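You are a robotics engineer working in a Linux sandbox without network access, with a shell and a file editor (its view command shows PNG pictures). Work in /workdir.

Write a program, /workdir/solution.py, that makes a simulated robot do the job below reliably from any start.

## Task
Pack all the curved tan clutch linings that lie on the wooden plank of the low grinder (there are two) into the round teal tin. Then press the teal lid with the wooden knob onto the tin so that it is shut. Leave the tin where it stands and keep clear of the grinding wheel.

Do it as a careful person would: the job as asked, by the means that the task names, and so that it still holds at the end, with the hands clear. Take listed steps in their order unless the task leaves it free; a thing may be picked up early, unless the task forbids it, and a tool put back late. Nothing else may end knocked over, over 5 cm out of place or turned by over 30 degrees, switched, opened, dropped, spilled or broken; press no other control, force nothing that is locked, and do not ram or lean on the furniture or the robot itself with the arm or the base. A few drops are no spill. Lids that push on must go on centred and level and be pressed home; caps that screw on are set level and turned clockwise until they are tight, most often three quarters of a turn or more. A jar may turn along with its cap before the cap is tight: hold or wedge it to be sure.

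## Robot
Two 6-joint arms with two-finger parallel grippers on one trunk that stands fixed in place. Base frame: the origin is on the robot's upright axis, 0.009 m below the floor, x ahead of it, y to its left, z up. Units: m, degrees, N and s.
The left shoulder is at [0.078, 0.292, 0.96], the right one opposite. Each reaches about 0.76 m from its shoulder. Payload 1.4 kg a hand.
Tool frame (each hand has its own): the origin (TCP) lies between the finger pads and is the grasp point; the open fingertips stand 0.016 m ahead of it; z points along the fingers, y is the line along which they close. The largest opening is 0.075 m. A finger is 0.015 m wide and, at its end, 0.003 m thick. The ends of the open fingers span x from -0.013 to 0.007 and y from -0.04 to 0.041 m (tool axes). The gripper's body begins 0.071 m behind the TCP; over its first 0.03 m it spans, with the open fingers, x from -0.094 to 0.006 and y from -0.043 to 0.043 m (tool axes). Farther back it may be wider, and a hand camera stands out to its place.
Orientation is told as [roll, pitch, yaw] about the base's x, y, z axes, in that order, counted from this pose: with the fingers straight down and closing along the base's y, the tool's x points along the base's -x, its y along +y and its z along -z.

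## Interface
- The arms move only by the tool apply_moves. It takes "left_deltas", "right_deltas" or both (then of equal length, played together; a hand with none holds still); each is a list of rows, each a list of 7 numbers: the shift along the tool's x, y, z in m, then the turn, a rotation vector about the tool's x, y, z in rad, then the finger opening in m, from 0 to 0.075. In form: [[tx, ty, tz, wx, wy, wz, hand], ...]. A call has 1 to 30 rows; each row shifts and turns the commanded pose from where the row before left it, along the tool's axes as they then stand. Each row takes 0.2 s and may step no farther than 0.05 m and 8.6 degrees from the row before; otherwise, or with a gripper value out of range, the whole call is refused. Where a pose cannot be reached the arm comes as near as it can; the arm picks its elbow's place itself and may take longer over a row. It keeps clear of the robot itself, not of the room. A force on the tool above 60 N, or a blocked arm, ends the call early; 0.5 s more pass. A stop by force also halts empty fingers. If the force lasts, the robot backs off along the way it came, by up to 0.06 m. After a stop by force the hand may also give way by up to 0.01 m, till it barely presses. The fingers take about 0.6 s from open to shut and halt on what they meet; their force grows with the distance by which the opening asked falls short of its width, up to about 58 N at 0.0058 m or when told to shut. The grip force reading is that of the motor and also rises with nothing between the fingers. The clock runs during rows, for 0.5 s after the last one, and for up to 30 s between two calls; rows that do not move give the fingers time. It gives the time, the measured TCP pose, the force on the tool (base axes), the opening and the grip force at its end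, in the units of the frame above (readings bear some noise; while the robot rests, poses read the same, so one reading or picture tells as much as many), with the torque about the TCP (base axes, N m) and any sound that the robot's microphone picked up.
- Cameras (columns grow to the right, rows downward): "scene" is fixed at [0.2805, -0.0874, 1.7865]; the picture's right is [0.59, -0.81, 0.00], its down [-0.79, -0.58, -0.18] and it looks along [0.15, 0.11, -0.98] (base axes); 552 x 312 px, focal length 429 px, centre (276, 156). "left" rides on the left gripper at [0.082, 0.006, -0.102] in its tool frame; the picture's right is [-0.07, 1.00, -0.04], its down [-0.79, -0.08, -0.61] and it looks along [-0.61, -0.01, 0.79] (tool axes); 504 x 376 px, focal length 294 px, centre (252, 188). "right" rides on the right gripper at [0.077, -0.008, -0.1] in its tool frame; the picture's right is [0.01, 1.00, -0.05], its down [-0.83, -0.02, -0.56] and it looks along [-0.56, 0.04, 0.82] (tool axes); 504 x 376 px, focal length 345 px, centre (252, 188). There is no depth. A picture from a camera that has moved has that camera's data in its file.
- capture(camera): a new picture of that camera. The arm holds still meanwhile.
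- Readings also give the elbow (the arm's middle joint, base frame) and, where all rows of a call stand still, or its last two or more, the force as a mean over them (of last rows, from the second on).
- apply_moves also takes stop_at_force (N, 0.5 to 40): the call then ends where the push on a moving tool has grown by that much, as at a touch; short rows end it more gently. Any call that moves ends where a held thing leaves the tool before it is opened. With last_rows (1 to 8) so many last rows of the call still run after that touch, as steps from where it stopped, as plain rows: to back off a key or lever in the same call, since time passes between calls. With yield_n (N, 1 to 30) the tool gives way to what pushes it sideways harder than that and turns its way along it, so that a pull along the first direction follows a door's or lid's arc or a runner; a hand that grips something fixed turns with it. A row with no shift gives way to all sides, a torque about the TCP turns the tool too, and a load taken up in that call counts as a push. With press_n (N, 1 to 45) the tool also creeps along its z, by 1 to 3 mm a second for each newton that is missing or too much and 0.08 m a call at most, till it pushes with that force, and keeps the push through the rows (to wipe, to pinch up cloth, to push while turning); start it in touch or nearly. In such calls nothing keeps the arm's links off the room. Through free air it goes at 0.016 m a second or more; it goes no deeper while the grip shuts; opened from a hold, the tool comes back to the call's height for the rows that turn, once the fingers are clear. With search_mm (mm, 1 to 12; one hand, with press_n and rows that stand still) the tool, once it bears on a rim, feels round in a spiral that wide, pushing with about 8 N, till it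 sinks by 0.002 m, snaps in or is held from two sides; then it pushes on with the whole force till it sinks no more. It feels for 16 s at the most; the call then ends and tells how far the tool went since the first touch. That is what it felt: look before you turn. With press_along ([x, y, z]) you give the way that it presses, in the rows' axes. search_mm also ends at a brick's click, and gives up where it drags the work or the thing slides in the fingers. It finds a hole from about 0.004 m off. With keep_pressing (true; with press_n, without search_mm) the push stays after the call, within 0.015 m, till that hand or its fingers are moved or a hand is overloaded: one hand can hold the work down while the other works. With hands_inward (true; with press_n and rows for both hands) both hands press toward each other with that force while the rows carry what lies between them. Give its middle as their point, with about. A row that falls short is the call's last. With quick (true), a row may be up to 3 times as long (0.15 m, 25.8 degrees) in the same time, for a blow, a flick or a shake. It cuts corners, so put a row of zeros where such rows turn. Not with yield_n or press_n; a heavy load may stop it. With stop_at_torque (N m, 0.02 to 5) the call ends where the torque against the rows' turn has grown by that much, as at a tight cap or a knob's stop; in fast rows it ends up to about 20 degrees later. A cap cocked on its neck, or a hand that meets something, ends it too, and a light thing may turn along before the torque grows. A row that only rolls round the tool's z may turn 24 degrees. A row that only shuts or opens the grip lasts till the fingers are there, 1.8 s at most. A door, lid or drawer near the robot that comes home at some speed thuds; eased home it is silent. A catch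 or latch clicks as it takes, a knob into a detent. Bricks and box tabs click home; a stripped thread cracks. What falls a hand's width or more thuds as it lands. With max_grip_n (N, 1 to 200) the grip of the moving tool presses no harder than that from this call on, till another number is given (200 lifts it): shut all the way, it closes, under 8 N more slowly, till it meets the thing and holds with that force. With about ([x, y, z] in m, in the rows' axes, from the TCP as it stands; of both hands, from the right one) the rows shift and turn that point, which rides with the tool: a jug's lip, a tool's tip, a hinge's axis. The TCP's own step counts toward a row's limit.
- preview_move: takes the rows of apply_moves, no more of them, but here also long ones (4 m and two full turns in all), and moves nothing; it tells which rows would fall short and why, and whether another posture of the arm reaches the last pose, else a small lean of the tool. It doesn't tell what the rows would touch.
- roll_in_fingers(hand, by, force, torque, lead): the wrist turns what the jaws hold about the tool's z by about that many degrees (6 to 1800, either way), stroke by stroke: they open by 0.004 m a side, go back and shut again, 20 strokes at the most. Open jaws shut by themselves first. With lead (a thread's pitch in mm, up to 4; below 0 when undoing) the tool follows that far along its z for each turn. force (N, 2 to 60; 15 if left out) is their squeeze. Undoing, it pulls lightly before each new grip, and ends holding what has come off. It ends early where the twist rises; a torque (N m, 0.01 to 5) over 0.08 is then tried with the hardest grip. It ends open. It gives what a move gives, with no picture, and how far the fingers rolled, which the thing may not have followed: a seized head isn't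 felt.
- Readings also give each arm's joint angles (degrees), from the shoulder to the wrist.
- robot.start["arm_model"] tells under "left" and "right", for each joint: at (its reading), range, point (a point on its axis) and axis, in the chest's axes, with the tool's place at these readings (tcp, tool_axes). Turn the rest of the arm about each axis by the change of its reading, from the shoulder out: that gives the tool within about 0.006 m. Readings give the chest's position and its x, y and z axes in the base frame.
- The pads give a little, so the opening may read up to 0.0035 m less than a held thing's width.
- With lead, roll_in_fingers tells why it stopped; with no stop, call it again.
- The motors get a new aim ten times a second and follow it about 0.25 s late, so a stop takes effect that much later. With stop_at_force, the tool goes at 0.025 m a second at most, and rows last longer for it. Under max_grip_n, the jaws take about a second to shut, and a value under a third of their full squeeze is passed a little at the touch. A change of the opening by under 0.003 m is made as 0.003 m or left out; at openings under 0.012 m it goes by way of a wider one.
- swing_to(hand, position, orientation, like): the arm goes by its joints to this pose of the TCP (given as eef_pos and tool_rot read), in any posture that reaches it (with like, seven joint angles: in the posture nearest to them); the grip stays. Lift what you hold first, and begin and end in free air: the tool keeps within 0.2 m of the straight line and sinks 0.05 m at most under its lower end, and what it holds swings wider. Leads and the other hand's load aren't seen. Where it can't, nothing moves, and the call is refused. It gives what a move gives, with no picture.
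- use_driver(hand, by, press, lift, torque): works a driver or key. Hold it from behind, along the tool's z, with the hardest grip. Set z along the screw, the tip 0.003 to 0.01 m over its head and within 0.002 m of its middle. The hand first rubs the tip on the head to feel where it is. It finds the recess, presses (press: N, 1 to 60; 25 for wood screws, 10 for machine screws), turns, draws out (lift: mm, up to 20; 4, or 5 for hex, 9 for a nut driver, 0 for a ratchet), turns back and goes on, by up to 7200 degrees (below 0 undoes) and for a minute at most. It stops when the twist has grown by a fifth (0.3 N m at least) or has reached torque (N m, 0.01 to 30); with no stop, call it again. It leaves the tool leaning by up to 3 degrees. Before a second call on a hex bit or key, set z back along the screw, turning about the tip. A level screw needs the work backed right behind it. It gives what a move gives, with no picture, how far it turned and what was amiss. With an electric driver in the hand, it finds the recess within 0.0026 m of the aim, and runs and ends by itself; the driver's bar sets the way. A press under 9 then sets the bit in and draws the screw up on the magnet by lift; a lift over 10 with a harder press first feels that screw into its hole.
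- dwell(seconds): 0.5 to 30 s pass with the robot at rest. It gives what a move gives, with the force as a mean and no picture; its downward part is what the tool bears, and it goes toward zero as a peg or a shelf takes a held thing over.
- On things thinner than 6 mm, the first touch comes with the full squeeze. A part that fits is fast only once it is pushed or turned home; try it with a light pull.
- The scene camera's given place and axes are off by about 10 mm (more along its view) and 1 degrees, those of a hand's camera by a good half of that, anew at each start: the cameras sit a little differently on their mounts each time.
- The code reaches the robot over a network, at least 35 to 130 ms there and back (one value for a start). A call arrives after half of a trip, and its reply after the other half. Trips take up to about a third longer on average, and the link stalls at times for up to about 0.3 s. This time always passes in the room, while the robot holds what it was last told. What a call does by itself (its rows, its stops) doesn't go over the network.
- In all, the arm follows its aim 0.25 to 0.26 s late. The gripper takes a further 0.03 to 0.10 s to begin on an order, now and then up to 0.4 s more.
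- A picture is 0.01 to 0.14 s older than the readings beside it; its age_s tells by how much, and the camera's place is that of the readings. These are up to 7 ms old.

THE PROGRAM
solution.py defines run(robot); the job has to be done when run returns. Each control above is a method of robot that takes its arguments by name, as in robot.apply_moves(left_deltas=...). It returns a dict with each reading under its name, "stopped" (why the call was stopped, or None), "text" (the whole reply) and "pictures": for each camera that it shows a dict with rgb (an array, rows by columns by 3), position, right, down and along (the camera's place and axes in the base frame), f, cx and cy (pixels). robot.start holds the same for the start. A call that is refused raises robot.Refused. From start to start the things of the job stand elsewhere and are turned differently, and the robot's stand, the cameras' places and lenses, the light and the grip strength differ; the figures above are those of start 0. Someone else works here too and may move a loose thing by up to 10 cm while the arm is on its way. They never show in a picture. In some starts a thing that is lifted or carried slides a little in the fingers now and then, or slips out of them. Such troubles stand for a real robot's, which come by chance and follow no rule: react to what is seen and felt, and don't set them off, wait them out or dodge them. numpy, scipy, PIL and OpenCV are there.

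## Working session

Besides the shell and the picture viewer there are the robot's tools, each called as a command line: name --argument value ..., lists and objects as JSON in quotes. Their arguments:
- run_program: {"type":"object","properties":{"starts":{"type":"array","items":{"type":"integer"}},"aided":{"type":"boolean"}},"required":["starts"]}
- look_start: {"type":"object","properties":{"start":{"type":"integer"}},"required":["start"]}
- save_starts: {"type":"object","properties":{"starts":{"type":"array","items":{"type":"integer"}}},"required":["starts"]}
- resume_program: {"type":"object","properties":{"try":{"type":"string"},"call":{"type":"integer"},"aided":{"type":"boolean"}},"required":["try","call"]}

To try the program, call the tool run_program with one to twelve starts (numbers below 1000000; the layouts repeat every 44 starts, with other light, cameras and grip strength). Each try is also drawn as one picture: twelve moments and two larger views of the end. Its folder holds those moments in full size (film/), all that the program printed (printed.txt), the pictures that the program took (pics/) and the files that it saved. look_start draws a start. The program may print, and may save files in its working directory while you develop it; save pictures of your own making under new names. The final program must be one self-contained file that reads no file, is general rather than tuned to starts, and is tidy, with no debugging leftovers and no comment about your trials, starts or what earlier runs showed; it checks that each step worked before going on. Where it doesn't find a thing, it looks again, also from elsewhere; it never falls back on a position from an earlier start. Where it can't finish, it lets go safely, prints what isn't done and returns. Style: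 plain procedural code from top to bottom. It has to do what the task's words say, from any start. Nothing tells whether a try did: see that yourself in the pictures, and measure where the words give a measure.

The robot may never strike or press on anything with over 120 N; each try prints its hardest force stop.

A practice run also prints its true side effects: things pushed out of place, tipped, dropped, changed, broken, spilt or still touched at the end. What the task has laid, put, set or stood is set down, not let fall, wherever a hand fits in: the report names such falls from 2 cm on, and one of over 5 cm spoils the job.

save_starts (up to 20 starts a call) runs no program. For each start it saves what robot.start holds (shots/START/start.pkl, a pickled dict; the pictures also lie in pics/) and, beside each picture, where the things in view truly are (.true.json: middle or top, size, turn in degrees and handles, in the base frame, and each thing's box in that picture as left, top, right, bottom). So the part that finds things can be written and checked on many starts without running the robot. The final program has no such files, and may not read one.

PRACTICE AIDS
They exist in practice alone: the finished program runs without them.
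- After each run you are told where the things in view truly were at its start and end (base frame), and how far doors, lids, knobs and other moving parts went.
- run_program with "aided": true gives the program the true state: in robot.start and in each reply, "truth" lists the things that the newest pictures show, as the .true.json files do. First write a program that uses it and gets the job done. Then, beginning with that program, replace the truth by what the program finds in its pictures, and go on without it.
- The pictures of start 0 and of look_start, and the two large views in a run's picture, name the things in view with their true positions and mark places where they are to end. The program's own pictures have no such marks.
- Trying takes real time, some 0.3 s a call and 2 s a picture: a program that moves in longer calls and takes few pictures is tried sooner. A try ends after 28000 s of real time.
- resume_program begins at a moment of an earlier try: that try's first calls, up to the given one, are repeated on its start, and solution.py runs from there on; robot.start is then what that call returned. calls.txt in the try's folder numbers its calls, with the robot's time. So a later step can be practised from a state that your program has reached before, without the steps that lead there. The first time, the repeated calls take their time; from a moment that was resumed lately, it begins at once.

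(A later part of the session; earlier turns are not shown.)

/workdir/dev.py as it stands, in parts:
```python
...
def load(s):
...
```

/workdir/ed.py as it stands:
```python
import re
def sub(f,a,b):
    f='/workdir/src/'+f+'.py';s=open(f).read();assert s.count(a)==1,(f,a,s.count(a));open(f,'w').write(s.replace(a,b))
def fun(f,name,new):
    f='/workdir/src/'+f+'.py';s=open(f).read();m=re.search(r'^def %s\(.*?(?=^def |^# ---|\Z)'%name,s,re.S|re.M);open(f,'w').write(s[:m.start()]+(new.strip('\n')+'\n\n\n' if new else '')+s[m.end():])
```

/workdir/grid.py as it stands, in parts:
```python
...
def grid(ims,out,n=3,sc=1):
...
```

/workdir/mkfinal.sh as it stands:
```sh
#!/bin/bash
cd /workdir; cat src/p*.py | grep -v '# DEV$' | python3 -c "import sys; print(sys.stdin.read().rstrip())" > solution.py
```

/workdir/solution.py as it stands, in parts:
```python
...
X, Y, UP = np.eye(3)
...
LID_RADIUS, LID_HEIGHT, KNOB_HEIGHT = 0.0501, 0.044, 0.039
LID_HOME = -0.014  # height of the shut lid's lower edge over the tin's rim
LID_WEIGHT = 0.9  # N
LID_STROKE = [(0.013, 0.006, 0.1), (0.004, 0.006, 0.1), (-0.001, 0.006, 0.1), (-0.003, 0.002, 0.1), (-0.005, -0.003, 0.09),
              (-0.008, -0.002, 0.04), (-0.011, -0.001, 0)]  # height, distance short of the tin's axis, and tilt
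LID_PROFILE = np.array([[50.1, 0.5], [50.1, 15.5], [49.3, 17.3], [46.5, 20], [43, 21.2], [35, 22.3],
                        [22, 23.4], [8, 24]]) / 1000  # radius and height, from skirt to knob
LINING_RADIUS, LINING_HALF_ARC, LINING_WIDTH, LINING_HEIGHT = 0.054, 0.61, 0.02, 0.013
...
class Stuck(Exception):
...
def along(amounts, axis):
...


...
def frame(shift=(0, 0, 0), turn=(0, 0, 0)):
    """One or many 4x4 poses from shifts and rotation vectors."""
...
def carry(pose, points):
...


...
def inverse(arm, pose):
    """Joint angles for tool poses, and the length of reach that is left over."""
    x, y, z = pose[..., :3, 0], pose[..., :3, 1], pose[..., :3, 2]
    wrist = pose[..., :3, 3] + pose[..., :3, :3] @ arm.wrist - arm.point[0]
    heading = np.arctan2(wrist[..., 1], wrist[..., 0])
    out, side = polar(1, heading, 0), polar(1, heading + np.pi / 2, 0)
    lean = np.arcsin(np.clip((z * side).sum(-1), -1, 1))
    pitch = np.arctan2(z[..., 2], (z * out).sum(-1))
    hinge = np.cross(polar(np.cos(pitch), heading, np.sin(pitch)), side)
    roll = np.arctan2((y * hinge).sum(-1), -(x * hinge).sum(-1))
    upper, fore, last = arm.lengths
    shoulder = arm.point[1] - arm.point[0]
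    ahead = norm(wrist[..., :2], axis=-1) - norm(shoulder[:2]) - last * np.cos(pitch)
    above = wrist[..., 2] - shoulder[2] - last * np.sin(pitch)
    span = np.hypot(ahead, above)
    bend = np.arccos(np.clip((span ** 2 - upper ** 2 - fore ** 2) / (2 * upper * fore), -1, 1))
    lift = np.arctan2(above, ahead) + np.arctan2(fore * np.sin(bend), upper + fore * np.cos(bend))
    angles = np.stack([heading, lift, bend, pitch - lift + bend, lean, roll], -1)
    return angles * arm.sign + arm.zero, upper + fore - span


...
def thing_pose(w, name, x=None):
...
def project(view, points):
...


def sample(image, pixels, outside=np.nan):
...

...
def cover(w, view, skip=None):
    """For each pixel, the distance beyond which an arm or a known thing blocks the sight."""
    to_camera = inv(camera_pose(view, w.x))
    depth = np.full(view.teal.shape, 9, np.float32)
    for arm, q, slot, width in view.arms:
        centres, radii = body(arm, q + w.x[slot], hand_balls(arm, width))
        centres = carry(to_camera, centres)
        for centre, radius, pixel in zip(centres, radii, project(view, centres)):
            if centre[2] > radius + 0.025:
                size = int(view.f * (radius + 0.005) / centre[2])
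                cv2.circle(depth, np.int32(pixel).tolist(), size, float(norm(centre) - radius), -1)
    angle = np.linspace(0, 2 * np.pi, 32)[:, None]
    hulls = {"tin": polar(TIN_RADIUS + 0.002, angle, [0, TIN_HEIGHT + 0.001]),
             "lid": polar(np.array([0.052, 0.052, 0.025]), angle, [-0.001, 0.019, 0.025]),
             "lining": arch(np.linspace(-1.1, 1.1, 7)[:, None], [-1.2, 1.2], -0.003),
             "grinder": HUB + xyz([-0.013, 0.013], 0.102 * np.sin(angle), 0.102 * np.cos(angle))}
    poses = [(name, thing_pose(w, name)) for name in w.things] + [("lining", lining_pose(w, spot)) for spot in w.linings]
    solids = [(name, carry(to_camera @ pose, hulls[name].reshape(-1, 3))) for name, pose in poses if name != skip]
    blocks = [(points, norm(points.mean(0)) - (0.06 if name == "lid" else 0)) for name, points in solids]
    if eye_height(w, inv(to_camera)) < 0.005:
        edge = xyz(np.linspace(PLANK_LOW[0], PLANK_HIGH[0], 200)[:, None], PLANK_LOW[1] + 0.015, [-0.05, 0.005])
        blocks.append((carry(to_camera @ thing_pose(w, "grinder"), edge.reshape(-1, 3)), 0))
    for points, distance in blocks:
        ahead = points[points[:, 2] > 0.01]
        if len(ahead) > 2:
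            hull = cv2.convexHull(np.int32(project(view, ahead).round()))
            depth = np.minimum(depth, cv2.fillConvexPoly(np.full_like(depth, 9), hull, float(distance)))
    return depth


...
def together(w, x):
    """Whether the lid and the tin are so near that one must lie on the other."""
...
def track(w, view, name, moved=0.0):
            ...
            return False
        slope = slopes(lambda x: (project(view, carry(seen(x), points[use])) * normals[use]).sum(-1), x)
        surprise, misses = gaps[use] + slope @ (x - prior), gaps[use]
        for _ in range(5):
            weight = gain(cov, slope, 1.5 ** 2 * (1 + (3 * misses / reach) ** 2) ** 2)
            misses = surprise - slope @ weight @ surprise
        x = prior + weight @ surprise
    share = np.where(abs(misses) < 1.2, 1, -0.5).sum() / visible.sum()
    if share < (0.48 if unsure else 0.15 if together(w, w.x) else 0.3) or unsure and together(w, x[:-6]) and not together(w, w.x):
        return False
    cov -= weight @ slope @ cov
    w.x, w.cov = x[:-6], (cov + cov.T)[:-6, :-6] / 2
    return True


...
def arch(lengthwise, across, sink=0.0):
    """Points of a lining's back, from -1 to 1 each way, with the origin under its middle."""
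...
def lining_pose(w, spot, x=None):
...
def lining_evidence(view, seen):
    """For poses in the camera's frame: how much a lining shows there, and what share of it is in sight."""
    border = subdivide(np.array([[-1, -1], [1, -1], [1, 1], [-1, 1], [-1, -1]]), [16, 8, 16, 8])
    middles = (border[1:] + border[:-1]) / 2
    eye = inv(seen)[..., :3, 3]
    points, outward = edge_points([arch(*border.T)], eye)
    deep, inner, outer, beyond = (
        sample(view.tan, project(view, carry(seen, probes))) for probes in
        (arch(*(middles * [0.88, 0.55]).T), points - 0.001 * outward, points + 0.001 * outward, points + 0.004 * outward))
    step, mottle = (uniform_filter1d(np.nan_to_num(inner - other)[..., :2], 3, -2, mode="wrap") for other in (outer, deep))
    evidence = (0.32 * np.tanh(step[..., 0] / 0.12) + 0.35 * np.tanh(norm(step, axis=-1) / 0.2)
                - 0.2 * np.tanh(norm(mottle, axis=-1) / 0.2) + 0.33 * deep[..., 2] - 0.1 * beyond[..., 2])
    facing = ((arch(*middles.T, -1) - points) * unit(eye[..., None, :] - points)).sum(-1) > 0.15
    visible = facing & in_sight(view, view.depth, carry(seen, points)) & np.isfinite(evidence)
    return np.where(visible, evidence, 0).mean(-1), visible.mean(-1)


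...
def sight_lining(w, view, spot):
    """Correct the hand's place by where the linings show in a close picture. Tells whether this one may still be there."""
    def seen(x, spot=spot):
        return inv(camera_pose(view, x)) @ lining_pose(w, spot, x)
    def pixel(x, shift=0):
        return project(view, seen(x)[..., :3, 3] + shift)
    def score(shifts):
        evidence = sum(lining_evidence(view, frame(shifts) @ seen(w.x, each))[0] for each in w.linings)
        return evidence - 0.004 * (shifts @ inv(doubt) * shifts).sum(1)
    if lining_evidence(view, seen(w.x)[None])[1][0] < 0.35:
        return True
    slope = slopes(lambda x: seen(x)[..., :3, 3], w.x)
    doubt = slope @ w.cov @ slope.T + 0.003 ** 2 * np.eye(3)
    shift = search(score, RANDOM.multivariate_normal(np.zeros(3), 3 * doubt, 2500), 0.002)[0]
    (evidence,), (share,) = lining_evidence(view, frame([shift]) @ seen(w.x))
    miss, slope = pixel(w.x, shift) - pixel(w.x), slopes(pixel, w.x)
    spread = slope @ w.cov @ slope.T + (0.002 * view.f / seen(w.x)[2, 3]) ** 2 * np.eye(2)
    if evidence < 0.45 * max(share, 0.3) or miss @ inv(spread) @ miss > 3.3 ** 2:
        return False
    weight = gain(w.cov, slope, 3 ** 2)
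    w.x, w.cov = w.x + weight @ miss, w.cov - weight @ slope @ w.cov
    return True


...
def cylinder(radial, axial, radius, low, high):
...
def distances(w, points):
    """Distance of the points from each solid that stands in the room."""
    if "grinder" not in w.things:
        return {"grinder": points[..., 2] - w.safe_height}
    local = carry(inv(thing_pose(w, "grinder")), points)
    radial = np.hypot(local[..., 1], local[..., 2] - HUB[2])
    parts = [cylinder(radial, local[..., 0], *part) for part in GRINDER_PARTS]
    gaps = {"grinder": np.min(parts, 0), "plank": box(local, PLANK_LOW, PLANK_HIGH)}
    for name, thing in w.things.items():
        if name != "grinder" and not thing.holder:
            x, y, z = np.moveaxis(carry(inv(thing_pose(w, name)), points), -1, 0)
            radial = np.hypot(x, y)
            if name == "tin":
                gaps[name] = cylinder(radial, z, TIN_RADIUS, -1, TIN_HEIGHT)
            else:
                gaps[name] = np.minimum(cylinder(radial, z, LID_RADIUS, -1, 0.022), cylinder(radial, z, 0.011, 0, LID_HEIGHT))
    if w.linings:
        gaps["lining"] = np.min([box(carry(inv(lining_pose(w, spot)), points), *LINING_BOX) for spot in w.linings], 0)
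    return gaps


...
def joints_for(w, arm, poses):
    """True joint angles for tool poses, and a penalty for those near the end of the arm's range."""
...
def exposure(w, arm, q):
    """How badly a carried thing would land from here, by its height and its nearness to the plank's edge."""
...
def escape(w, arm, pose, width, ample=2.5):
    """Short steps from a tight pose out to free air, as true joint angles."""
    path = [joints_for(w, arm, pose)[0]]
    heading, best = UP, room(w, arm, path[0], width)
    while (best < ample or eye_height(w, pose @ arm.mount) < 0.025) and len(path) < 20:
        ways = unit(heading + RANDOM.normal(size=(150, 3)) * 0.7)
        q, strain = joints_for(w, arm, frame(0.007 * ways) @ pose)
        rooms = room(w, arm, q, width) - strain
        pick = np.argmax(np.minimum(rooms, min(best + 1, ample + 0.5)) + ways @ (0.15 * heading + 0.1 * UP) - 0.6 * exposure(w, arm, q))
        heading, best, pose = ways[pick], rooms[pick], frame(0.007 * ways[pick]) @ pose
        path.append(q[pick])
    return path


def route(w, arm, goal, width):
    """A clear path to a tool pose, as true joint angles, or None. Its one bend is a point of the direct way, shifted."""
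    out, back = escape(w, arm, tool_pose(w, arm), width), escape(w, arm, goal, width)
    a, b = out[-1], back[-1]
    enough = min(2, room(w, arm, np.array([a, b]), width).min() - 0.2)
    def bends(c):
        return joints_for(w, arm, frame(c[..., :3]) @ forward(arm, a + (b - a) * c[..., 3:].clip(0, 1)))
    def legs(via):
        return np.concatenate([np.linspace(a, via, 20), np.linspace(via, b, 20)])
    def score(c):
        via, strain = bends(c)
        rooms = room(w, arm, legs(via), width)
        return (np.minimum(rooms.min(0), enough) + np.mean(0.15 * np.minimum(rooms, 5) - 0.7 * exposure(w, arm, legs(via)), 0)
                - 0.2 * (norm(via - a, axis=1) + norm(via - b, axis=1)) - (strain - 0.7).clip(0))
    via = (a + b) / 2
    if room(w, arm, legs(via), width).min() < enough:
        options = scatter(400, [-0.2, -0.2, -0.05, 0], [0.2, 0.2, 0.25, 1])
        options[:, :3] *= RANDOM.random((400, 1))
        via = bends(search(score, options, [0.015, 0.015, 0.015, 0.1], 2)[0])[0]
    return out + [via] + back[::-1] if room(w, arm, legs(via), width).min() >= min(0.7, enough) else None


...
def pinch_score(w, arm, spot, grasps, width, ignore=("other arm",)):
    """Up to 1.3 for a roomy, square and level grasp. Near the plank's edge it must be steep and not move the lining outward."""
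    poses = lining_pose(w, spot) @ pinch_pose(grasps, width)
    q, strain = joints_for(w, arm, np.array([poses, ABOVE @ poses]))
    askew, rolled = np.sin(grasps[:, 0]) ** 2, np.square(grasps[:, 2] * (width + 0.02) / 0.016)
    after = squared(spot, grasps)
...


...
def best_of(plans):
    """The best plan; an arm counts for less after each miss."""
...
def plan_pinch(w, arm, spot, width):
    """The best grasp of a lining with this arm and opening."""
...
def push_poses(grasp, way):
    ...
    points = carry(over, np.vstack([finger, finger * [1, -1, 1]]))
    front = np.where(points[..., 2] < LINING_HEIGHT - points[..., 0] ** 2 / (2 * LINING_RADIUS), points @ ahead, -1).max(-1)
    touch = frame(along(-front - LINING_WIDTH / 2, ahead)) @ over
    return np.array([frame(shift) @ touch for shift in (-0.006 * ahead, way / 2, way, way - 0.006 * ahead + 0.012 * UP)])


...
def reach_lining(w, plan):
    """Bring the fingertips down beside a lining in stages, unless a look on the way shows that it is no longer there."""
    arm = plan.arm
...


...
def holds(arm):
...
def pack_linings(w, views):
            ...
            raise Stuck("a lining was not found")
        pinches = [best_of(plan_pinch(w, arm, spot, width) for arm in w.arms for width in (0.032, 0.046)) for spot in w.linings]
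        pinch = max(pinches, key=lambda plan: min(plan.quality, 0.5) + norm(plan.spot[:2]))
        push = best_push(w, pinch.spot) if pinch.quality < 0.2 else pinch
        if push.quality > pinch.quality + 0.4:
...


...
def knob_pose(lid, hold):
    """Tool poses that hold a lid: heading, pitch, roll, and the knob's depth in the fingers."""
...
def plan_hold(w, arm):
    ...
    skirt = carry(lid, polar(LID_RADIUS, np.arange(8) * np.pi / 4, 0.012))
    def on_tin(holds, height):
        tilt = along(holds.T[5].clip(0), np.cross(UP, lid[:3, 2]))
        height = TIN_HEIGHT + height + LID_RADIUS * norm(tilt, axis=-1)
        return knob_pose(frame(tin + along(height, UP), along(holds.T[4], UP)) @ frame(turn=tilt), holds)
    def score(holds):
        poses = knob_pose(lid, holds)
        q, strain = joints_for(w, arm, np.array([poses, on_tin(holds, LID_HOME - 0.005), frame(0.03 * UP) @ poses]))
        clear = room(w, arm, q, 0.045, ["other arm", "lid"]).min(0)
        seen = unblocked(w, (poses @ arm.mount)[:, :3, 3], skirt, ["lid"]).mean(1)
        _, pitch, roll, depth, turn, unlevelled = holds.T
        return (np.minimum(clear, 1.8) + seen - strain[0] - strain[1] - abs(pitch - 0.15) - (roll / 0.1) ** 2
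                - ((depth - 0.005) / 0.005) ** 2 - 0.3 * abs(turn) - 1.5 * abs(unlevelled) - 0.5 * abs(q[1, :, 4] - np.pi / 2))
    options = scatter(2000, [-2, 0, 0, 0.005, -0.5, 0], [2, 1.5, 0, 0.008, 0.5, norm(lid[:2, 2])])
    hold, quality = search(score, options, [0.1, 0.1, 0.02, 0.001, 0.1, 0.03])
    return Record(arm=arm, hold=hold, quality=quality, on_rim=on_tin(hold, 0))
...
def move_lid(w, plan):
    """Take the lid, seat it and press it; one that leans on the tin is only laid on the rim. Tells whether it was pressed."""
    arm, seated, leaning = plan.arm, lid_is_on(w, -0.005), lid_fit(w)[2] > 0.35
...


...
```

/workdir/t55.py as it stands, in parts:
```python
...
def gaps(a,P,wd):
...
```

```bash
cd /workdir && python3 - <<'EOF'
from ed import *
sub('p1','''LID_STROKE = [(0.013, 0.006, 0.1), (0.004, 0.006, 0.1), (-0.001, 0.006, 0.1), (-0.003, 0.002, 0.1), (-0.005, -0.003, 0.09),
              (-0.008, -0.002, 0.04), (-0.011, -0.001, 0)]  # height, distance short of the tin's axis, and tilt
''','''LID_STROKE = [(0.013, 0.006, 0.1), (0.004, 0.006, 0.1),  # height, distance short of the tin's axis, and tilt
              (-0.001, 0.006, 0.1), (-0.003, 0.002, 0.1), (-0.005, -0.003, 0.09),
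              (-0.008, -0.002, 0.04), (-0.011, -0.001, 0)]
''')
sub('p2','''    poses = [(name, thing_pose(w, name)) for name in w.things] + [("lining", lining_pose(w, spot)) for spot in w.linings]
''','''    poses = [(name, thing_pose(w, name)) for name in w.things]
    poses += [("lining", lining_pose(w, spot)) for spot in w.linings]
''')
sub('p2','''    if share < (0.48 if unsure else 0.15 if together(w, w.x) else 0.3) or unsure and together(w, x[:-6]) and not together(w, w.x):
        return False
''','''    mixed_up = unsure and together(w, x[:-6]) and not together(w, w.x)
    if mixed_up or share < (0.48 if unsure else 0.15 if together(w, w.x) else 0.3):
        return False
''')
sub('p3','''    deep, inner, outer, beyond = (
        sample(view.tan, project(view, carry(seen, probes))) for probes in
        (arch(*(middles * [0.88, 0.55]).T), points - 0.001 * outward, points + 0.001 * outward, points + 0.004 * outward))
    step, mottle = (uniform_filter1d(np.nan_to_num(inner - other)[..., :2], 3, -2, mode="wrap") for other in (outer, deep))
''','''    rings = [arch(*(middles * [0.88, 0.55]).T)] + [points + gap * outward for gap in (-0.001, 0.001, 0.004)]
    deep, inner, outer, beyond = (sample(view.tan, project(view, carry(seen, ring))) for ring in rings)
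    step, mottle = (uniform_filter1d(np.nan_to_num(inner - other)[..., :2], 3, -2, mode="wrap")
                    for other in (outer, deep))
''')
sub('p3','''    """Correct the hand's place by where the linings show in a close picture. Tells whether this one may still be there."""''',
'''    """Correct the hand's place by the linings in a close picture. Tells whether this one may still be there."""''')
sub('p3','''                gaps[name] = np.minimum(cylinder(radial, z, LID_RADIUS, -1, 0.022), cylinder(radial, z, 0.011, 0, LID_HEIGHT))
''','''                gaps[name] = np.minimum(cylinder(radial, z, LID_RADIUS, -1, 0.022),
                                        cylinder(radial, z, 0.011, 0, LID_HEIGHT))
''')
sub('p3','''        pick = np.argmax(np.minimum(rooms, min(best + 1, ample + 0.5)) + ways @ (0.15 * heading + 0.1 * UP) - 0.6 * exposure(w, arm, q))
''','''        pick = np.argmax(np.minimum(rooms, min(best + 1, ample + 0.5)) + ways @ (0.15 * heading + 0.1 * UP)
                         - 0.6 * exposure(w, arm, q))
''')
sub('p3','''    """A clear path to a tool pose, as true joint angles, or None. Its one bend is a point of the direct way, shifted."""''',
'''    """A clear path to a tool pose, as true joint angles, or None. Its bend is a point of the direct way, shifted."""''')
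sub('p3','''        return (np.minimum(rooms.min(0), enough) + np.mean(0.15 * np.minimum(rooms, 5) - 0.7 * exposure(w, arm, legs(via)), 0)
                - 0.2 * (norm(via - a, axis=1) + norm(via - b, axis=1)) - (strain - 0.7).clip(0))
''','''        comfort = np.mean(0.15 * np.minimum(rooms, 5) - 0.7 * exposure(w, arm, legs(via)), 0)
        length = norm(via - a, axis=1) + norm(via - b, axis=1)
        return np.minimum(rooms.min(0), enough) + comfort - 0.2 * length - (strain - 0.7).clip(0)
''')
sub('p4','''    """Up to 1.3 for a roomy, square and level grasp. Near the plank's edge it must be steep and not move the lining outward."""''',
'''    """Up to 1.3 for a roomy, square and level grasp.

    Near the plank's edge it must also be steep and must not move the lining outward.
    """''')
sub('p4','''    front = np.where(points[..., 2] < LINING_HEIGHT - points[..., 0] ** 2 / (2 * LINING_RADIUS), points @ ahead, -1).max(-1)
    touch = frame(along(-front - LINING_WIDTH / 2, ahead)) @ over
    return np.array([frame(shift) @ touch for shift in (-0.006 * ahead, way / 2, way, way - 0.006 * ahead + 0.012 * UP)])
''','''    low = points[..., 2] < LINING_HEIGHT - points[..., 0] ** 2 / (2 * LINING_RADIUS)
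    front = np.where(low, points @ ahead, -1).max(-1)
    touch = frame(along(-front - LINING_WIDTH / 2, ahead)) @ over
    shifts = (-0.006 * ahead, way / 2, way, way - 0.006 * ahead + 0.012 * UP)
    return np.array([frame(shift) @ touch for shift in shifts])
''')
sub('p4','''    """Bring the fingertips down beside a lining in stages, unless a look on the way shows that it is no longer there."""''',
'''    """Bring the fingertips down beside a lining in stages, unless a look on the way shows that it is gone."""''')
sub('p4','''        pinches = [best_of(plan_pinch(w, arm, spot, width) for arm in w.arms for width in (0.032, 0.046)) for spot in w.linings]
''','''        pinches = [best_of(plan_pinch(w, arm, spot, width) for arm in w.arms for width in (0.032, 0.046))
                   for spot in w.linings]
''')
sub('p5','''                - ((depth - 0.005) / 0.005) ** 2 - 0.3 * abs(turn) - 1.5 * abs(unlevelled) - 0.5 * abs(q[1, :, 4] - np.pi / 2))
''','''                - ((depth - 0.005) / 0.005) ** 2 - 0.3 * abs(turn) - 1.5 * abs(unlevelled)
                - 0.5 * abs(q[1, :, 4] - np.pi / 2))
''')
sub('p5','''    """Take the lid, seat it and press it; one that leans on the tin is only laid on the rim. Tells whether it was pressed."""''',
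'''    """Take, seat and press the lid, and tell whether that was done. A leaning lid is only laid on the rim."""''')
EOF
cat > lint.py <<'EOF'
import ast,sys,builtins,re
src=open('solution.py').read(); t=ast.parse(src)
top={}
for n in t.body:
    if isinstance(n,(ast.FunctionDef,ast.ClassDef)): top[n.name]=n
    elif isinstance(n,ast.Assign):
        for x in ast.walk(n):
            if isinstance(x,ast.Name) and isinstance(x.ctx,ast.Store): top[x.id]=n
    elif isinstance(n,(ast.Import,ast.ImportFrom)):
        for a in n.names: top[a.asname or a.name]=n
loads={x.id for x in ast.walk(t) if isinstance(x,ast.Name) and isinstance(x.ctx,ast.Load)}
print('unused top',[k for k in top if k not in loads])
for f in t.body:
    if isinstance(f,ast.FunctionDef):
        st={x.id for x in ast.walk(f) if isinstance(x,ast.Name) and isinstance(x.ctx,ast.Store)}|{x.arg for x in ast.walk(f) if isinstance(x,ast.arg)}|{x.name for x in ast.walk(f) if isinstance(x,(ast.FunctionDef,ast.ExceptHandler)) and x is not f}
        ld={x.id for x in ast.walk(f) if isinstance(x,ast.Name) and isinstance(x.ctx,ast.Load)}
        u=st-ld-{'_',None}; d=ld-st-set(top)-set(dir(builtins)); sh=st&set(top)
        if u or d or sh: print(f.name,'unused',u,'undefined',d,'shadows',sh)
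attrs=re.findall(r'\b(\w+)=',' '.join(ast.unparse(c) for c in ast.walk(t) if isinstance(c,ast.Call) and getattr(c.func,'id','')=='Record'))
al={x.attr for x in ast.walk(t) if isinstance(x,ast.Attribute) and isinstance(x.ctx,ast.Load)}
print('unused attrs',sorted(set(attrs)-al))
print('long',[i+1 for i,l in enumerate(src.splitlines()) if len(l)>120],'lines',len(src.splitlines()), 'triple blank', '\n\n\n\n' in src)
print(re.findall(r'debug|peek|LOG|DEV|truth|open\(|pickle|imwrite',src))
EOF
./mkfinal.sh; python3 lint.py
```

```text
unused top ['run']
inverse unused set() undefined set() shadows {'lift'}
plan_hold unused set() undefined set() shadows {'holds'}
unused attrs ['turn']
long [] lines 1490 triple blank False
[]
```

```bash
cd /workdir && python3 - <<'EOF'
from ed import *
sub('p1','''    lift = np.arctan2(above, ahead) + np.arctan2(fore * np.sin(bend), upper + fore * np.cos(bend))
    angles = np.stack([heading, lift, bend, pitch - lift + bend, lean, roll], -1)''','''    rise = np.arctan2(above, ahead) + np.arctan2(fore * np.sin(bend), upper + fore * np.cos(bend))
    angles = np.stack([heading, rise, bend, pitch - rise + bend, lean, roll], -1)''')
sub('p5','''    def on_tin(holds, height):
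        tilt = along(holds.T[5].clip(0), np.cross(UP, lid[:3, 2]))''','''    def on_tin(c, height):
        tilt = along(c.T[5].clip(0), np.cross(UP, lid[:3, 2]))''')
sub('p5','''along(holds.T[4], UP)) @ frame(turn=tilt), holds)
    def score(holds):
        poses = knob_pose(lid, holds)
        q, strain = joints_for(w, arm, np.array([poses, on_tin(holds, LID_HOME''','''along(c.T[4], UP)) @ frame(turn=tilt), c)
    def score(c):
        poses = knob_pose(lid, c)
        q, strain = joints_for(w, arm, np.array([poses, on_tin(c, LID_HOME''')
sub('p5','unlevelled = holds.T','unlevelled = c.T')
EOF
./mkfinal.sh; python3 lint.py; cp solution.py final_v1.py; cat br.sh
```

```text
unused top ['run']
unused attrs ['turn']
long [] lines 1490 triple blank False
[]
#!/bin/bash
# brief log of many runs
for r in "$@"; do echo "== $r"; grep -v "glide\|route\|refined\|  then\|] push\|] look\|peek\|] lining\|knob width\|close look\|STROKE" runs/$r/dbg.txt | python3 -c "
import sys,re
o=[]
for l in sys.stdin:
    l=re.sub(r' t=\d+','',l.strip());l=re.sub(r' +',' ',l)
    l=re.sub(r'(pinch \[.*?\] \w|lay|hold \w+|PUSH \w+ \[.*?\]).*\] (\S+)$',r'\1 \2',l);l=re.sub(r' moved.*','',l);l=re.sub(r' tilt \[-?0\. -?0\.\]','',l)
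    o.append(l)
print('; '.join(o))"; done
```

run_program --starts '[17600,17601,17602,17603,17604,17605,17606,17607,17608,17609,17610,17611]'

```text
start 17600: the program ran to its end; ended at 229 s after 110 calls; force stops 0; side effects: none; picture: runs/052_start17600/film.png
truly, at the start (base frame, m): clutch lining middle [0.567, -0.068, 0.565], turned 173.0 degrees; packing tin middle [0.525, 0.007, 0.584], turned -90.0 degrees; clutch lining middle [0.464, -0.039, 0.565], turned -73.0 degrees; lid middle [0.634, 0.048, 0.581], turned -90.0 degrees; low grinder wheel middle [0.682, -0.268, 0.684], turned to -0.0 degrees (shut 0.0, open 360.0)
truly, at the end (base frame, m): packing tin middle [0.525, 0.007, 0.584], turned -90.0 degrees; low grinder wheel middle [0.682, -0.268, 0.684], turned to -0.0 degrees (shut 0.0, open 360.0); fan rotor middle [0.181, -0.473, 0.544], turned to 0.0 degrees (shut 0.0, open 360.0); low grinder switch middle [0.638, -0.309, 0.596], turned to -12.0 degrees (shut -12.0, open 12.0); lid middle [0.525, 0.007, 0.617], turned -92.0 degrees
truly, parts that move: low grinder wheel turns from 0 (shut) to 360 (open) degrees: -0 at the start, -0 to -0 on the way, -0 at the end; fan rotor turns from 0 (shut) to 360 (open) degrees: 0 at the start, 0 to 0 on the way, 0 at the end; low grinder switch turns from -12 (shut) to 12 (open) degrees: -12 at the start, -12 to -12 on the way, -12 at the end
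Both linings are in the tin and its lid is pressed home.

start 17601: the program ran to its end; ended at 192 s after 95 calls; force stops 0; side effects: none; picture: runs/052_start17601/film.png
truly, at the start (base frame, m): clutch lining middle [0.512, -0.124, 0.565], turned -15.0 degrees; packing tin middle [0.516, -0.014, 0.583], turned -94.0 degrees; clutch lining middle [0.449, -0.065, 0.565], turned -82.0 degrees; low grinder wheel middle [0.653, -0.3, 0.683], turned to -0.0 degrees (shut 0.0, open 360.0); lid middle [0.628, 0.018, 0.58], turned -94.0 degrees; low grinder switch middle [0.607, -0.338, 0.595], turned to -12.0 degrees (shut -12.0, open 12.0)
truly, at the end (base frame, m): packing tin middle [0.515, -0.015, 0.583], turned -94.0 degrees; low grinder wheel middle [0.653, -0.3, 0.683], turned to -0.0 degrees (shut 0.0, open 360.0); low grinder switch middle [0.607, -0.338, 0.595], turned to -12.0 degrees (shut -12.0, open 12.0); lid middle [0.515, -0.015, 0.616], turned -94.0 degrees; fan rotor middle [0.139, -0.469, 0.543], turned to 0.0 degrees (shut 0.0, open 360.0)
truly, parts that move: low grinder wheel turns from 0 (shut) to 360 (open) degrees: -0 at the start, -0 to -0 on the way, -0 at the end; low grinder switch turns from -12 (shut) to 12 (open) degrees: -12 at the start, -12 to -12 on the way, -12 at the end; fan rotor turns from 0 (shut) to 360 (open) degrees: 0 at the start, 0 to 0 on the way, 0 at the end
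Both linings are in the tin and its lid is pressed home.

start 17602: the program ran to its end; ended at 185 s after 90 calls; force stops 0; side effects: none; picture: runs/052_start17602/film.png
truly, at the start (base frame, m): clutch lining middle [0.483, -0.01, 0.557], turned -168.0 degrees; packing tin middle [0.473, 0.089, 0.575], turned -87.0 degrees; clutch lining middle [0.412, 0.041, 0.557], turned -73.0 degrees; low grinder wheel middle [0.644, -0.178, 0.675], turned to -0.0 degrees (shut 0.0, open 360.0); lid middle [0.581, 0.135, 0.572], turned -87.0 degrees
truly, at the end (base frame, m): packing tin middle [0.473, 0.088, 0.575], turned -87.0 degrees; low grinder wheel middle [0.644, -0.178, 0.675], turned to -0.0 degrees (shut 0.0, open 360.0); lid middle [0.473, 0.089, 0.607], turned -87.0 degrees; low grinder switch middle [0.603, -0.221, 0.587], turned to -12.0 degrees (shut -12.0, open 12.0); fan rotor middle [0.154, -0.408, 0.535], turned to 0.0 degrees (shut 0.0, open 360.0)
truly, parts that move: low grinder wheel turns from 0 (shut) to 360 (open) degrees: -0 at the start, -0 to -0 on the way, -0 at the end; fan rotor turns from 0 (shut) to 360 (open) degrees: 0 at the start, 0 to 0 on the way, 0 at the end; low grinder switch turns from -12 (shut) to 12 (open) degrees: -12 at the start, -12 to -12 on the way, -12 at the end
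Both linings are in the tin and its lid is pressed home.

start 17603: the program ran to its end; ended at 212 s after 103 calls; force stops 0; side effects: none; picture: runs/052_start17603/film.png
truly, at the start (base frame, m): clutch lining middle [0.492, -0.089, 0.555], turned 138.0 degrees; packing tin middle [0.481, 0.023, 0.574], turned -91.0 degrees; clutch lining middle [0.422, -0.033, 0.555], turned -59.0 degrees; low grinder wheel middle [0.634, -0.255, 0.674], turned to -0.0 degrees (shut 0.0, open 360.0); lid middle [0.591, 0.062, 0.57], turned -91.0 degrees; low grinder switch middle [0.59, -0.295, 0.586], turned to -12.0 degrees (shut -12.0, open 12.0)
truly, at the end (base frame, m): packing tin middle [0.478, 0.026, 0.574], turned -90.0 degrees; low grinder wheel middle [0.634, -0.255, 0.674], turned to -0.0 degrees (shut 0.0, open 360.0); low grinder switch middle [0.59, -0.295, 0.586], turned to -12.0 degrees (shut -12.0, open 12.0); lid middle [0.478, 0.026, 0.607], turned -91.0 degrees
truly, parts that move: low grinder wheel turns from 0 (shut) to 360 (open) degrees: -0 at the start, -0 to -0 on the way, -0 at the end; low grinder switch turns from -12 (shut) to 12 (open) degrees: -12 at the start, -12 to -12 on the way, -12 at the end; fan rotor turns from 0 (shut) to 360 (open) degrees: 0 at the start, 0 to 0 on the way, 0 at the end
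Both linings are in the tin and its lid is pressed home.

start 17604: the program ran to its end; ended at 203 s after 105 calls; force stops 0; side effects: none; picture: runs/052_start17604/film.png
truly, at the start (base frame, m): clutch lining middle [0.535, -0.154, 0.554], turned 105.0 degrees; packing tin middle [0.558, -0.04, 0.573], turned -96.0 degrees; clutch lining middle [0.48, -0.071, 0.554], turned -86.0 degrees; low grinder wheel middle [0.685, -0.331, 0.673], turned to -0.0 degrees (shut 0.0, open 360.0); low grinder switch middle [0.637, -0.367, 0.585], turned to -12.0 degrees (shut -12.0, open 12.0); lid middle [0.671, -0.012, 0.57], turned -96.0 degrees
truly, at the end (base frame, m): packing tin middle [0.56, -0.042, 0.573], turned -95.0 degrees; low grinder wheel middle [0.685, -0.331, 0.673], turned to -0.0 degrees (shut 0.0, open 360.0); fan rotor middle [0.165, -0.481, 0.533], turned to 0.0 degrees (shut 0.0, open 360.0); low grinder switch middle [0.637, -0.367, 0.585], turned to -12.0 degrees (shut -12.0, open 12.0); lid middle [0.56, -0.042, 0.606], turned -100.0 degrees
truly, parts that move: low grinder wheel turns from 0 (shut) to 360 (open) degrees: -0 at the start, -0 to -0 on the way, -0 at the end; low grinder switch turns from -12 (shut) to 12 (open) degrees: -12 at the start, -12 to -12 on the way, -12 at the end; fan rotor turns from 0 (shut) to 360 (open) degrees: 0 at the start, 0 to 0 on the way, 0 at the end
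Both linings are in the tin and its lid is pressed home.

start 17605: the program ran to its end; ended at 194 s after 97 calls; force stops 0; side effects: none; picture: runs/052_start17605/film.png
truly, at the start (base frame, m): clutch lining middle [0.551, -0.124, 0.566], turned -23.0 degrees; packing tin middle [0.551, -0.031, 0.584], turned -92.0 degrees; clutch lining middle [0.482, -0.064, 0.566], turned -71.0 degrees; lid middle [0.662, 0.006, 0.581], turned -92.0 degrees; low grinder wheel middle [0.699, -0.311, 0.684], turned to -0.0 degrees (shut 0.0, open 360.0)
truly, at the end (base frame, m): packing tin middle [0.556, -0.033, 0.584], turned -92.0 degrees; low grinder wheel middle [0.699, -0.311, 0.684], turned to -0.0 degrees (shut 0.0, open 360.0); low grinder switch middle [0.654, -0.351, 0.596], turned to -12.0 degrees (shut -12.0, open 12.0); lid middle [0.556, -0.033, 0.617], turned -93.0 degrees; fan rotor middle [0.192, -0.5, 0.544], turned to 0.0 degrees (shut 0.0, open 360.0)
truly, parts that move: low grinder wheel turns from 0 (shut) to 360 (open) degrees: -0 at the start, -0 to -0 on the way, -0 at the end; fan rotor turns from 0 (shut) to 360 (open) degrees: 0 at the start, 0 to 0 on the way, 0 at the end; low grinder switch turns from -12 (shut) to 12 (open) degrees: -12 at the start, -12 to -12 on the way, -12 at the end
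Both linings are in the tin and its lid is pressed home.

start 17606: the program ran to its end; ended at 187 s after 91 calls; force stops 0; side effects: none; picture: runs/052_start17606/film.png
truly, at the start (base frame, m): clutch lining middle [0.571, -0.055, 0.559], turned 28.0 degrees; packing tin middle [0.54, 0.037, 0.577], turned -83.0 degrees; clutch lining middle [0.48, -0.023, 0.559], turned -74.0 degrees; low grinder wheel middle [0.728, -0.219, 0.677], turned to -0.0 degrees (shut 0.0, open 360.0); low grinder switch middle [0.689, -0.265, 0.59], turned to -12.0 degrees (shut -12.0, open 12.0); lid middle [0.645, 0.089, 0.574], turned -83.0 degrees
truly, at the end (base frame, m): packing tin middle [0.539, 0.037, 0.577], turned -83.0 degrees; fan rotor middle [0.253, -0.479, 0.538], turned to 0.0 degrees (shut 0.0, open 360.0); lid middle [0.539, 0.037, 0.61], turned -84.0 degrees
truly, parts that move: low grinder wheel turns from 0 (shut) to 360 (open) degrees: -0 at the start, -0 to -0 on the way, -0 at the end; low grinder switch turns from -12 (shut) to 12 (open) degrees: -12 at the start, -12 to -12 on the way, -12 at the end; fan rotor turns from 0 (shut) to 360 (open) degrees: 0 at the start, 0 to 0 on the way, 0 at the end
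Both linings are in the tin and its lid is pressed home.

start 17607: the program ran to its end; ended at 209 s after 97 calls; force stops 0; side effects: none; picture: runs/052_start17607/film.png
truly, at the start (base frame, m): clutch lining middle [0.504, -0.12, 0.555], turned -151.0 degrees; packing tin middle [0.526, -0.03, 0.573], turned -94.0 degrees; clutch lining middle [0.449, -0.061, 0.555], turned -85.0 degrees; low grinder wheel middle [0.662, -0.317, 0.673], turned to -0.0 degrees (shut 0.0, open 360.0); low grinder switch middle [0.615, -0.354, 0.585], turned to -12.0 degrees (shut -12.0, open 12.0); lid middle [0.639, 0.002, 0.57], turned -94.0 degrees
truly, at the end (base frame, m): packing tin middle [0.525, -0.029, 0.573], turned -95.0 degrees; low grinder wheel middle [0.662, -0.317, 0.673], turned to -0.0 degrees (shut 0.0, open 360.0); low grinder switch middle [0.615, -0.354, 0.585], turned to -12.0 degrees (shut -12.0, open 12.0); lid middle [0.525, -0.029, 0.606], turned -96.0 degrees; fan rotor middle [0.146, -0.481, 0.533], turned to 0.0 degrees (shut 0.0, open 360.0)
truly, parts that move: low grinder wheel turns from 0 (shut) to 360 (open) degrees: -0 at the start, -0 to -0 on the way, -0 at the end; low grinder switch turns from -12 (shut) to 12 (open) degrees: -12 at the start, -12 to -12 on the way, -12 at the end; fan rotor turns from 0 (shut) to 360 (open) degrees: 0 at the start, 0 to 0 on the way, 0 at the end
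Both linings are in the tin and its lid is pressed home.

start 17608: the program ran to its end; ended at 187 s after 98 calls; force stops 0; side effects: none; picture: runs/052_start17608/film.png
truly, at the start (base frame, m): clutch lining middle [0.513, -0.029, 0.552], turned 147.0 degrees; packing tin middle [0.497, 0.064, 0.571], turned -84.0 degrees; clutch lining middle [0.442, 0.008, 0.552], turned -48.0 degrees; low grinder wheel middle [0.681, -0.194, 0.671], turned to -0.0 degrees (shut 0.0, open 360.0); low grinder switch middle [0.641, -0.239, 0.583], turned to -12.0 degrees (shut -12.0, open 12.0); lid middle [0.602, 0.116, 0.568], turned -84.0 degrees
truly, at the end (base frame, m): packing tin middle [0.496, 0.065, 0.571], turned -84.0 degrees; lid middle [0.496, 0.065, 0.604], turned -85.0 degrees; low grinder wheel middle [0.681, -0.194, 0.671], turned to -0.0 degrees (shut 0.0, open 360.0); low grinder switch middle [0.641, -0.239, 0.583], turned to -12.0 degrees (shut -12.0, open 12.0)
truly, parts that move: low grinder wheel turns from 0 (shut) to 360 (open) degrees: -0 at the start, -0 to -0 on the way, -0 at the end; low grinder switch turns from -12 (shut) to 12 (open) degrees: -12 at the start, -12 to -12 on the way, -12 at the end; fan rotor turns from 0 (shut) to 360 (open) degrees: 0 at the start, 0 to 0 on the way, 0 at the end
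Both linings are in the tin and its lid is pressed home.

start 17609: the program ran to its end; ended at 219 s after 105 calls; force stops 0; side effects: none; picture: runs/052_start17609/film.png
truly, at the start (base frame, m): clutch lining middle [0.585, -0.033, 0.551], turned -87.0 degrees; packing tin middle [0.562, 0.062, 0.569], turned -88.0 degrees; clutch lining middle [0.504, 0.005, 0.551], turned -75.0 degrees; low grinder wheel middle [0.729, -0.207, 0.67], turned to -0.0 degrees (shut 0.0, open 360.0)
truly, at the end (base frame, m): packing tin middle [0.561, 0.063, 0.569], turned -88.0 degrees; fan rotor middle [0.235, -0.429, 0.53], turned to 0.0 degrees (shut 0.0, open 360.0); lid middle [0.561, 0.063, 0.602], turned -88.0 degrees
truly, parts that move: low grinder wheel turns from 0 (shut) to 360 (open) degrees: -0 at the start, -0 to -0 on the way, -0 at the end; fan rotor turns from 0 (shut) to 360 (open) degrees: 0 at the start, 0 to 0 on the way, 0 at the end; low grinder switch turns from -12 (shut) to 12 (open) degrees: -12 at the start, -12 to -12 on the way, -12 at the end
Both linings are in the tin and its lid is pressed home.

start 17610: the program ran to its end; ended at 197 s after 98 calls; force stops 0; side effects: none; picture: runs/052_start17610/film.png
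truly, at the start (base frame, m): clutch lining middle [0.518, -0.16, 0.551], turned 89.0 degrees; packing tin middle [0.536, -0.047, 0.569], turned -97.0 degrees; clutch lining middle [0.472, -0.096, 0.551], turned -76.0 degrees; low grinder wheel middle [0.658, -0.339, 0.669], turned to -0.0 degrees (shut 0.0, open 360.0); low grinder switch middle [0.609, -0.375, 0.582], turned to -12.0 degrees (shut -12.0, open 12.0); lid middle [0.65, -0.02, 0.566], turned -97.0 degrees
truly, at the end (base frame, m): packing tin middle [0.536, -0.047, 0.569], turned -97.0 degrees; low grinder wheel middle [0.658, -0.339, 0.669], turned to -0.0 degrees (shut 0.0, open 360.0); low grinder switch middle [0.609, -0.375, 0.582], turned to -12.0 degrees (shut -12.0, open 12.0); lid middle [0.536, -0.047, 0.602], turned -101.0 degrees
truly, parts that move: low grinder wheel turns from 0 (shut) to 360 (open) degrees: -0 at the start, -0 to -0 on the way, -0 at the end; low grinder switch turns from -12 (shut) to 12 (open) degrees: -12 at the start, -12 to -12 on the way, -12 at the end
Both linings are in the tin and its lid is pressed home.

start 17611: the program ran to its end; ended at 229 s after 107 calls; force stops 0; side effects: none; picture: runs/052_start17611/film.png
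truly, at the start (base frame, m): clutch lining middle [0.513, -0.111, 0.559], turned -60.0 degrees; packing tin middle [0.516, -0.001, 0.577], turned -95.0 degrees; clutch lining middle [0.443, -0.03, 0.559], turned -94.0 degrees; low grinder wheel middle [0.645, -0.29, 0.678], turned to -0.0 degrees (shut 0.0, open 360.0); low grinder switch middle [0.598, -0.327, 0.59], turned to -12.0 degrees (shut -12.0, open 12.0); lid middle [0.63, 0.029, 0.574], turned -95.0 degrees
truly, at the end (base frame, m): packing tin middle [0.517, 0.003, 0.577], turned -96.0 degrees; low grinder wheel middle [0.645, -0.29, 0.678], turned to -0.0 degrees (shut 0.0, open 360.0); low grinder switch middle [0.598, -0.327, 0.59], turned to -12.0 degrees (shut -12.0, open 12.0); lid middle [0.517, 0.003, 0.61], turned -95.0 degrees; fan rotor middle [0.126, -0.444, 0.538], turned to 0.0 degrees (shut 0.0, open 360.0)
truly, parts that move: low grinder wheel turns from 0 (shut) to 360 (open) degrees: -0 at the start, -0 to -0 on the way, -0 at the end; low grinder switch turns from -12 (shut) to 12 (open) degrees: -12 at the start, -12 to -12 on the way, -12 at the end; fan rotor turns from 0 (shut) to 360 (open) degrees: 0 at the start, 0 to 0 on the way, 0 at the end
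Both linings are in the tin and its lid is pressed home.
```

View /workdir/runs/052_start17609/film.png

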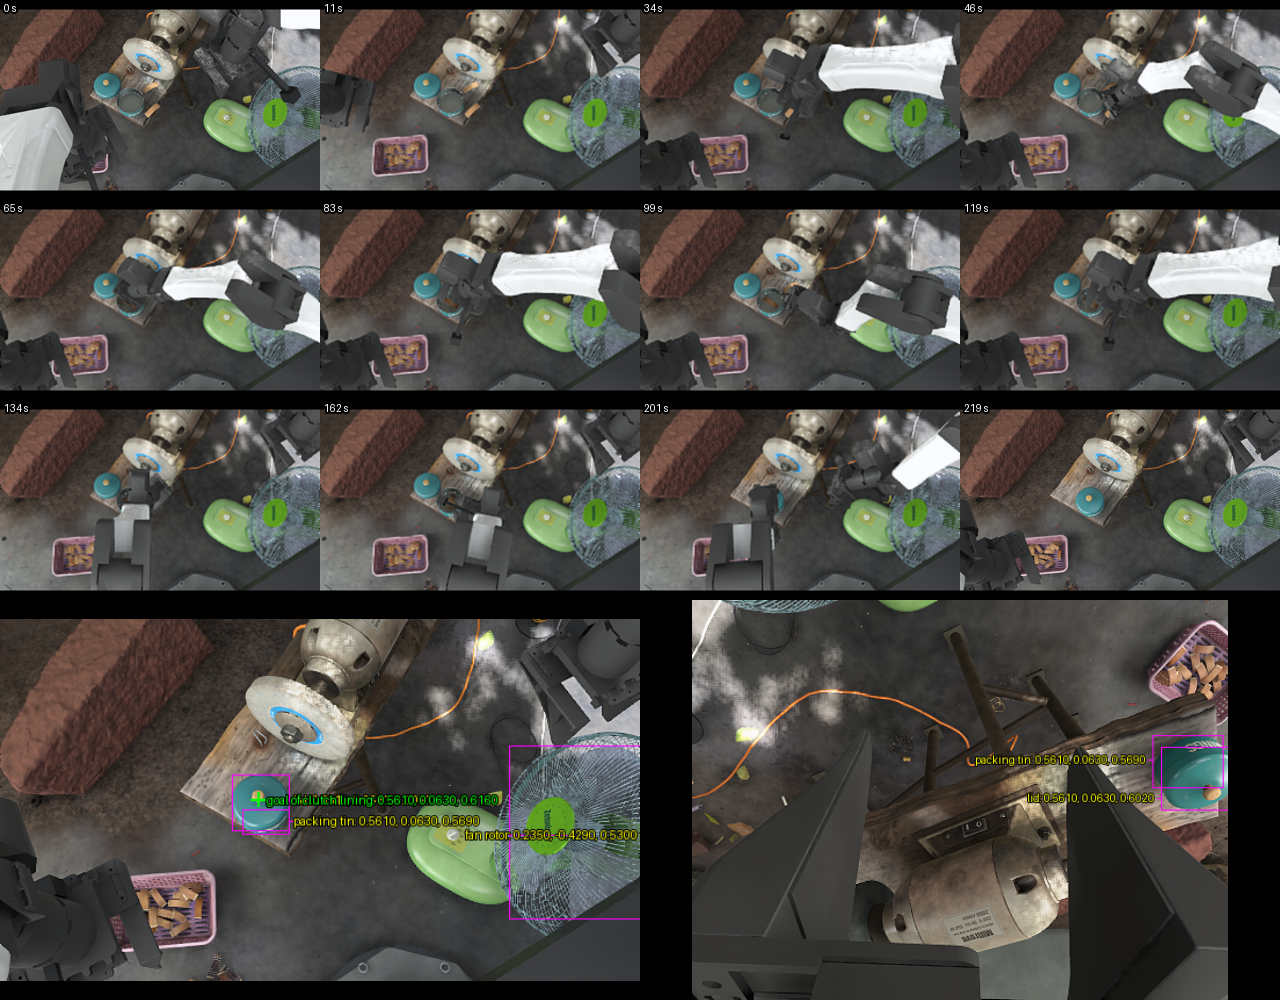

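```bash
cd /workdir && ls runs/052_start17609 runs/052_start17609/pics | head -80; sed -n 60,80p runs/052_start17609/calls.txt | cut -c1-200; cat grid.py; cat runs/052_start17609/pics/$(ls runs/052_start17609/pics | grep json | sed -n 10p)
```

```text
runs/052_start17609:
calls.txt
film
film.png
pics
printed.txt
solution.py

runs/052_start17609/pics:
000_left.json
000_left.png
000_right.json
000_right.png
000_scene.json
000_scene.png
002_left.json
002_left.png
004_right.json
004_right.png
005_scene.json
005_scene.png
007_left.json
007_left.png
010_left.json
010_left.png
014_right.json
014_right.png
017_right.json
017_right.png
023_right.json
023_right.png
025_right.json
025_right.png
027_right.json
027_right.png
034_right.json
034_right.png
039_right.json
039_right.png
043_right.json
043_right.png
046_right.json
046_right.png
049_right.json
049_right.png
054_right.json
054_right.png
056_right.json
056_right.png
058_right.json
058_right.png
066_right.json
066_right.png
069_right.json
069_right.png
074_left.json
074_left.png
077_left.json
077_left.png
079_left.json
079_left.png
085_left.json
085_left.png
089_left.json
089_left.png
093_left.json
093_left.png
097_left.json
097_left.png
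099_left.json
099_left.png
103_left.json
103_left.png
109_left.json
109_left.png
110_right.json
110_right.png
113_left.json
113_left.png
114_right.json
60 136.2 s apply_moves
61 136.3 s capture
62 137.4 s apply_moves
63 138.2 s apply_moves
64 140.1 s apply_moves
65 147.6 s apply_moves
66 147.6 s capture
67 149.8 s apply_moves
68 150.8 s apply_moves
69 152.8 s apply_moves
70 152.8 s capture
71 162.1 s apply_moves
72 163.7 s apply_moves
73 163.8 s capture
74 166.6 s apply_moves
75 176.2 s apply_moves
76 176.2 s capture
77 177.8 s apply_moves
78 177.8 s capture
79 179.4 s apply_moves
80 180.2 s apply_moves
import sys,cv2,numpy as np,glob
def grid(ims,out,n=3,sc=1):
    H=max(i.shape[0] for i in ims);W=max(i.shape[1] for i in ims)
    ims=[cv2.copyMakeBorder(i,0,H-i.shape[0],0,W-i.shape[1],0) for i in ims]
    while len(ims)%n: ims.append(ims[0]*0)
    g=np.vstack([np.hstack(ims[i:i+n]) for i in range(0,len(ims),n)])
    cv2.imwrite(out,cv2.resize(g,None,fx=sc,fy=sc,interpolation=cv2.INTER_AREA if sc<1 else cv2.INTER_CUBIC))
if __name__=='__main__':
    ims=[]
    for f in sys.argv[4:]:
        i=cv2.imread(f);cv2.putText(i,f.split('/')[-1][:-4],(3,15),0,.5,(0,255,255),1);ims.append(i)
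    grid(ims,sys.argv[1],int(sys.argv[2]),float(sys.argv[3]))
{"position": [0.364, 0.1017, 0.8636], "right": [0.7476, 0.6401, 0.1774], "down": [0.3418, -0.5997, 0.7235], "along": [0.5695, -0.4802, -0.6672], "f": 338.3, "cx": 252.0, "cy": 188.0, "age_s": 0.028}
```

```bash
cd /workdir && cat > intin.py <<'EOF'
import sys,glob,json,cv2,numpy as np
from grid import grid
run=sys.argv[1]; tins=np.array(sys.argv[2].replace(';',' ').split(),float).reshape(-1,3)/1000
ims=[]
for d,t in zip(sorted(glob.glob(f'runs/{run}_*')),tins):
    best=None
    for f in sorted(glob.glob(d+'/pics/*t.json')):
        j=json.load(open(f)); v=t-j['position']; r=np.linalg.norm(v); p=np.array([v@j['right'],v@j['down']])/(v@j['along'])
        if -v[2]/r>0.93 and 0.16<r<0.24 and p[1]<-0.12:
            im=cv2.imread(f[:-4]+'png'); c=p*j['f']+[j['cx'],j['cy']]; s=int(j['f']*0.15/r)
            best=cv2.resize(cv2.getRectSubPix(im,(s,s),tuple(map(float,c))),(180,180)); cv2.putText(best,d[-5:]+' '+f.split('/')[-1][:3],(2,12),0,.4,(0,255,255),1)
    ims.append(best if best is not None else np.zeros((180,180,3),np.uint8))
grid(ims,'intin.png',6,1)
EOF
python3 intin.py 052 "525 7 584;515 -15 583;473 88 575;478 26 574;560 -42 573;556 -33 584;539 37 577;525 -29 573;496 65 571;561 63 569;536 -47 569;517 3 577"
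```

```text
(no output)
```

View /workdir/intin.png

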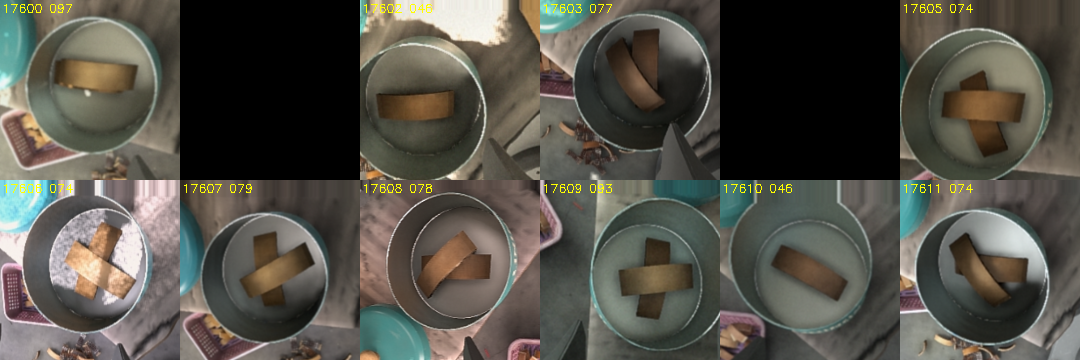

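```bash
cd /workdir && sed -i 's|-v\[2\]/r>0.93 and 0.16<r<0.24 and p\[1\]<-0.12|-v[2]/r>0.88 and 0.15<r<0.25 and p[1]<-0.12|; s|(180,180)|(200,200)|; s|(180,180,3)|(200,200,3)|' intin.py && python3 intin.py 052 "525 7 584;515 -15 583;473 88 575;478 26 574;560 -42 573;556 -33 584;539 37 577;525 -29 573;496 65 571;561 63 569;536 -47 569;517 3 577"
```

```text
(no output)
```

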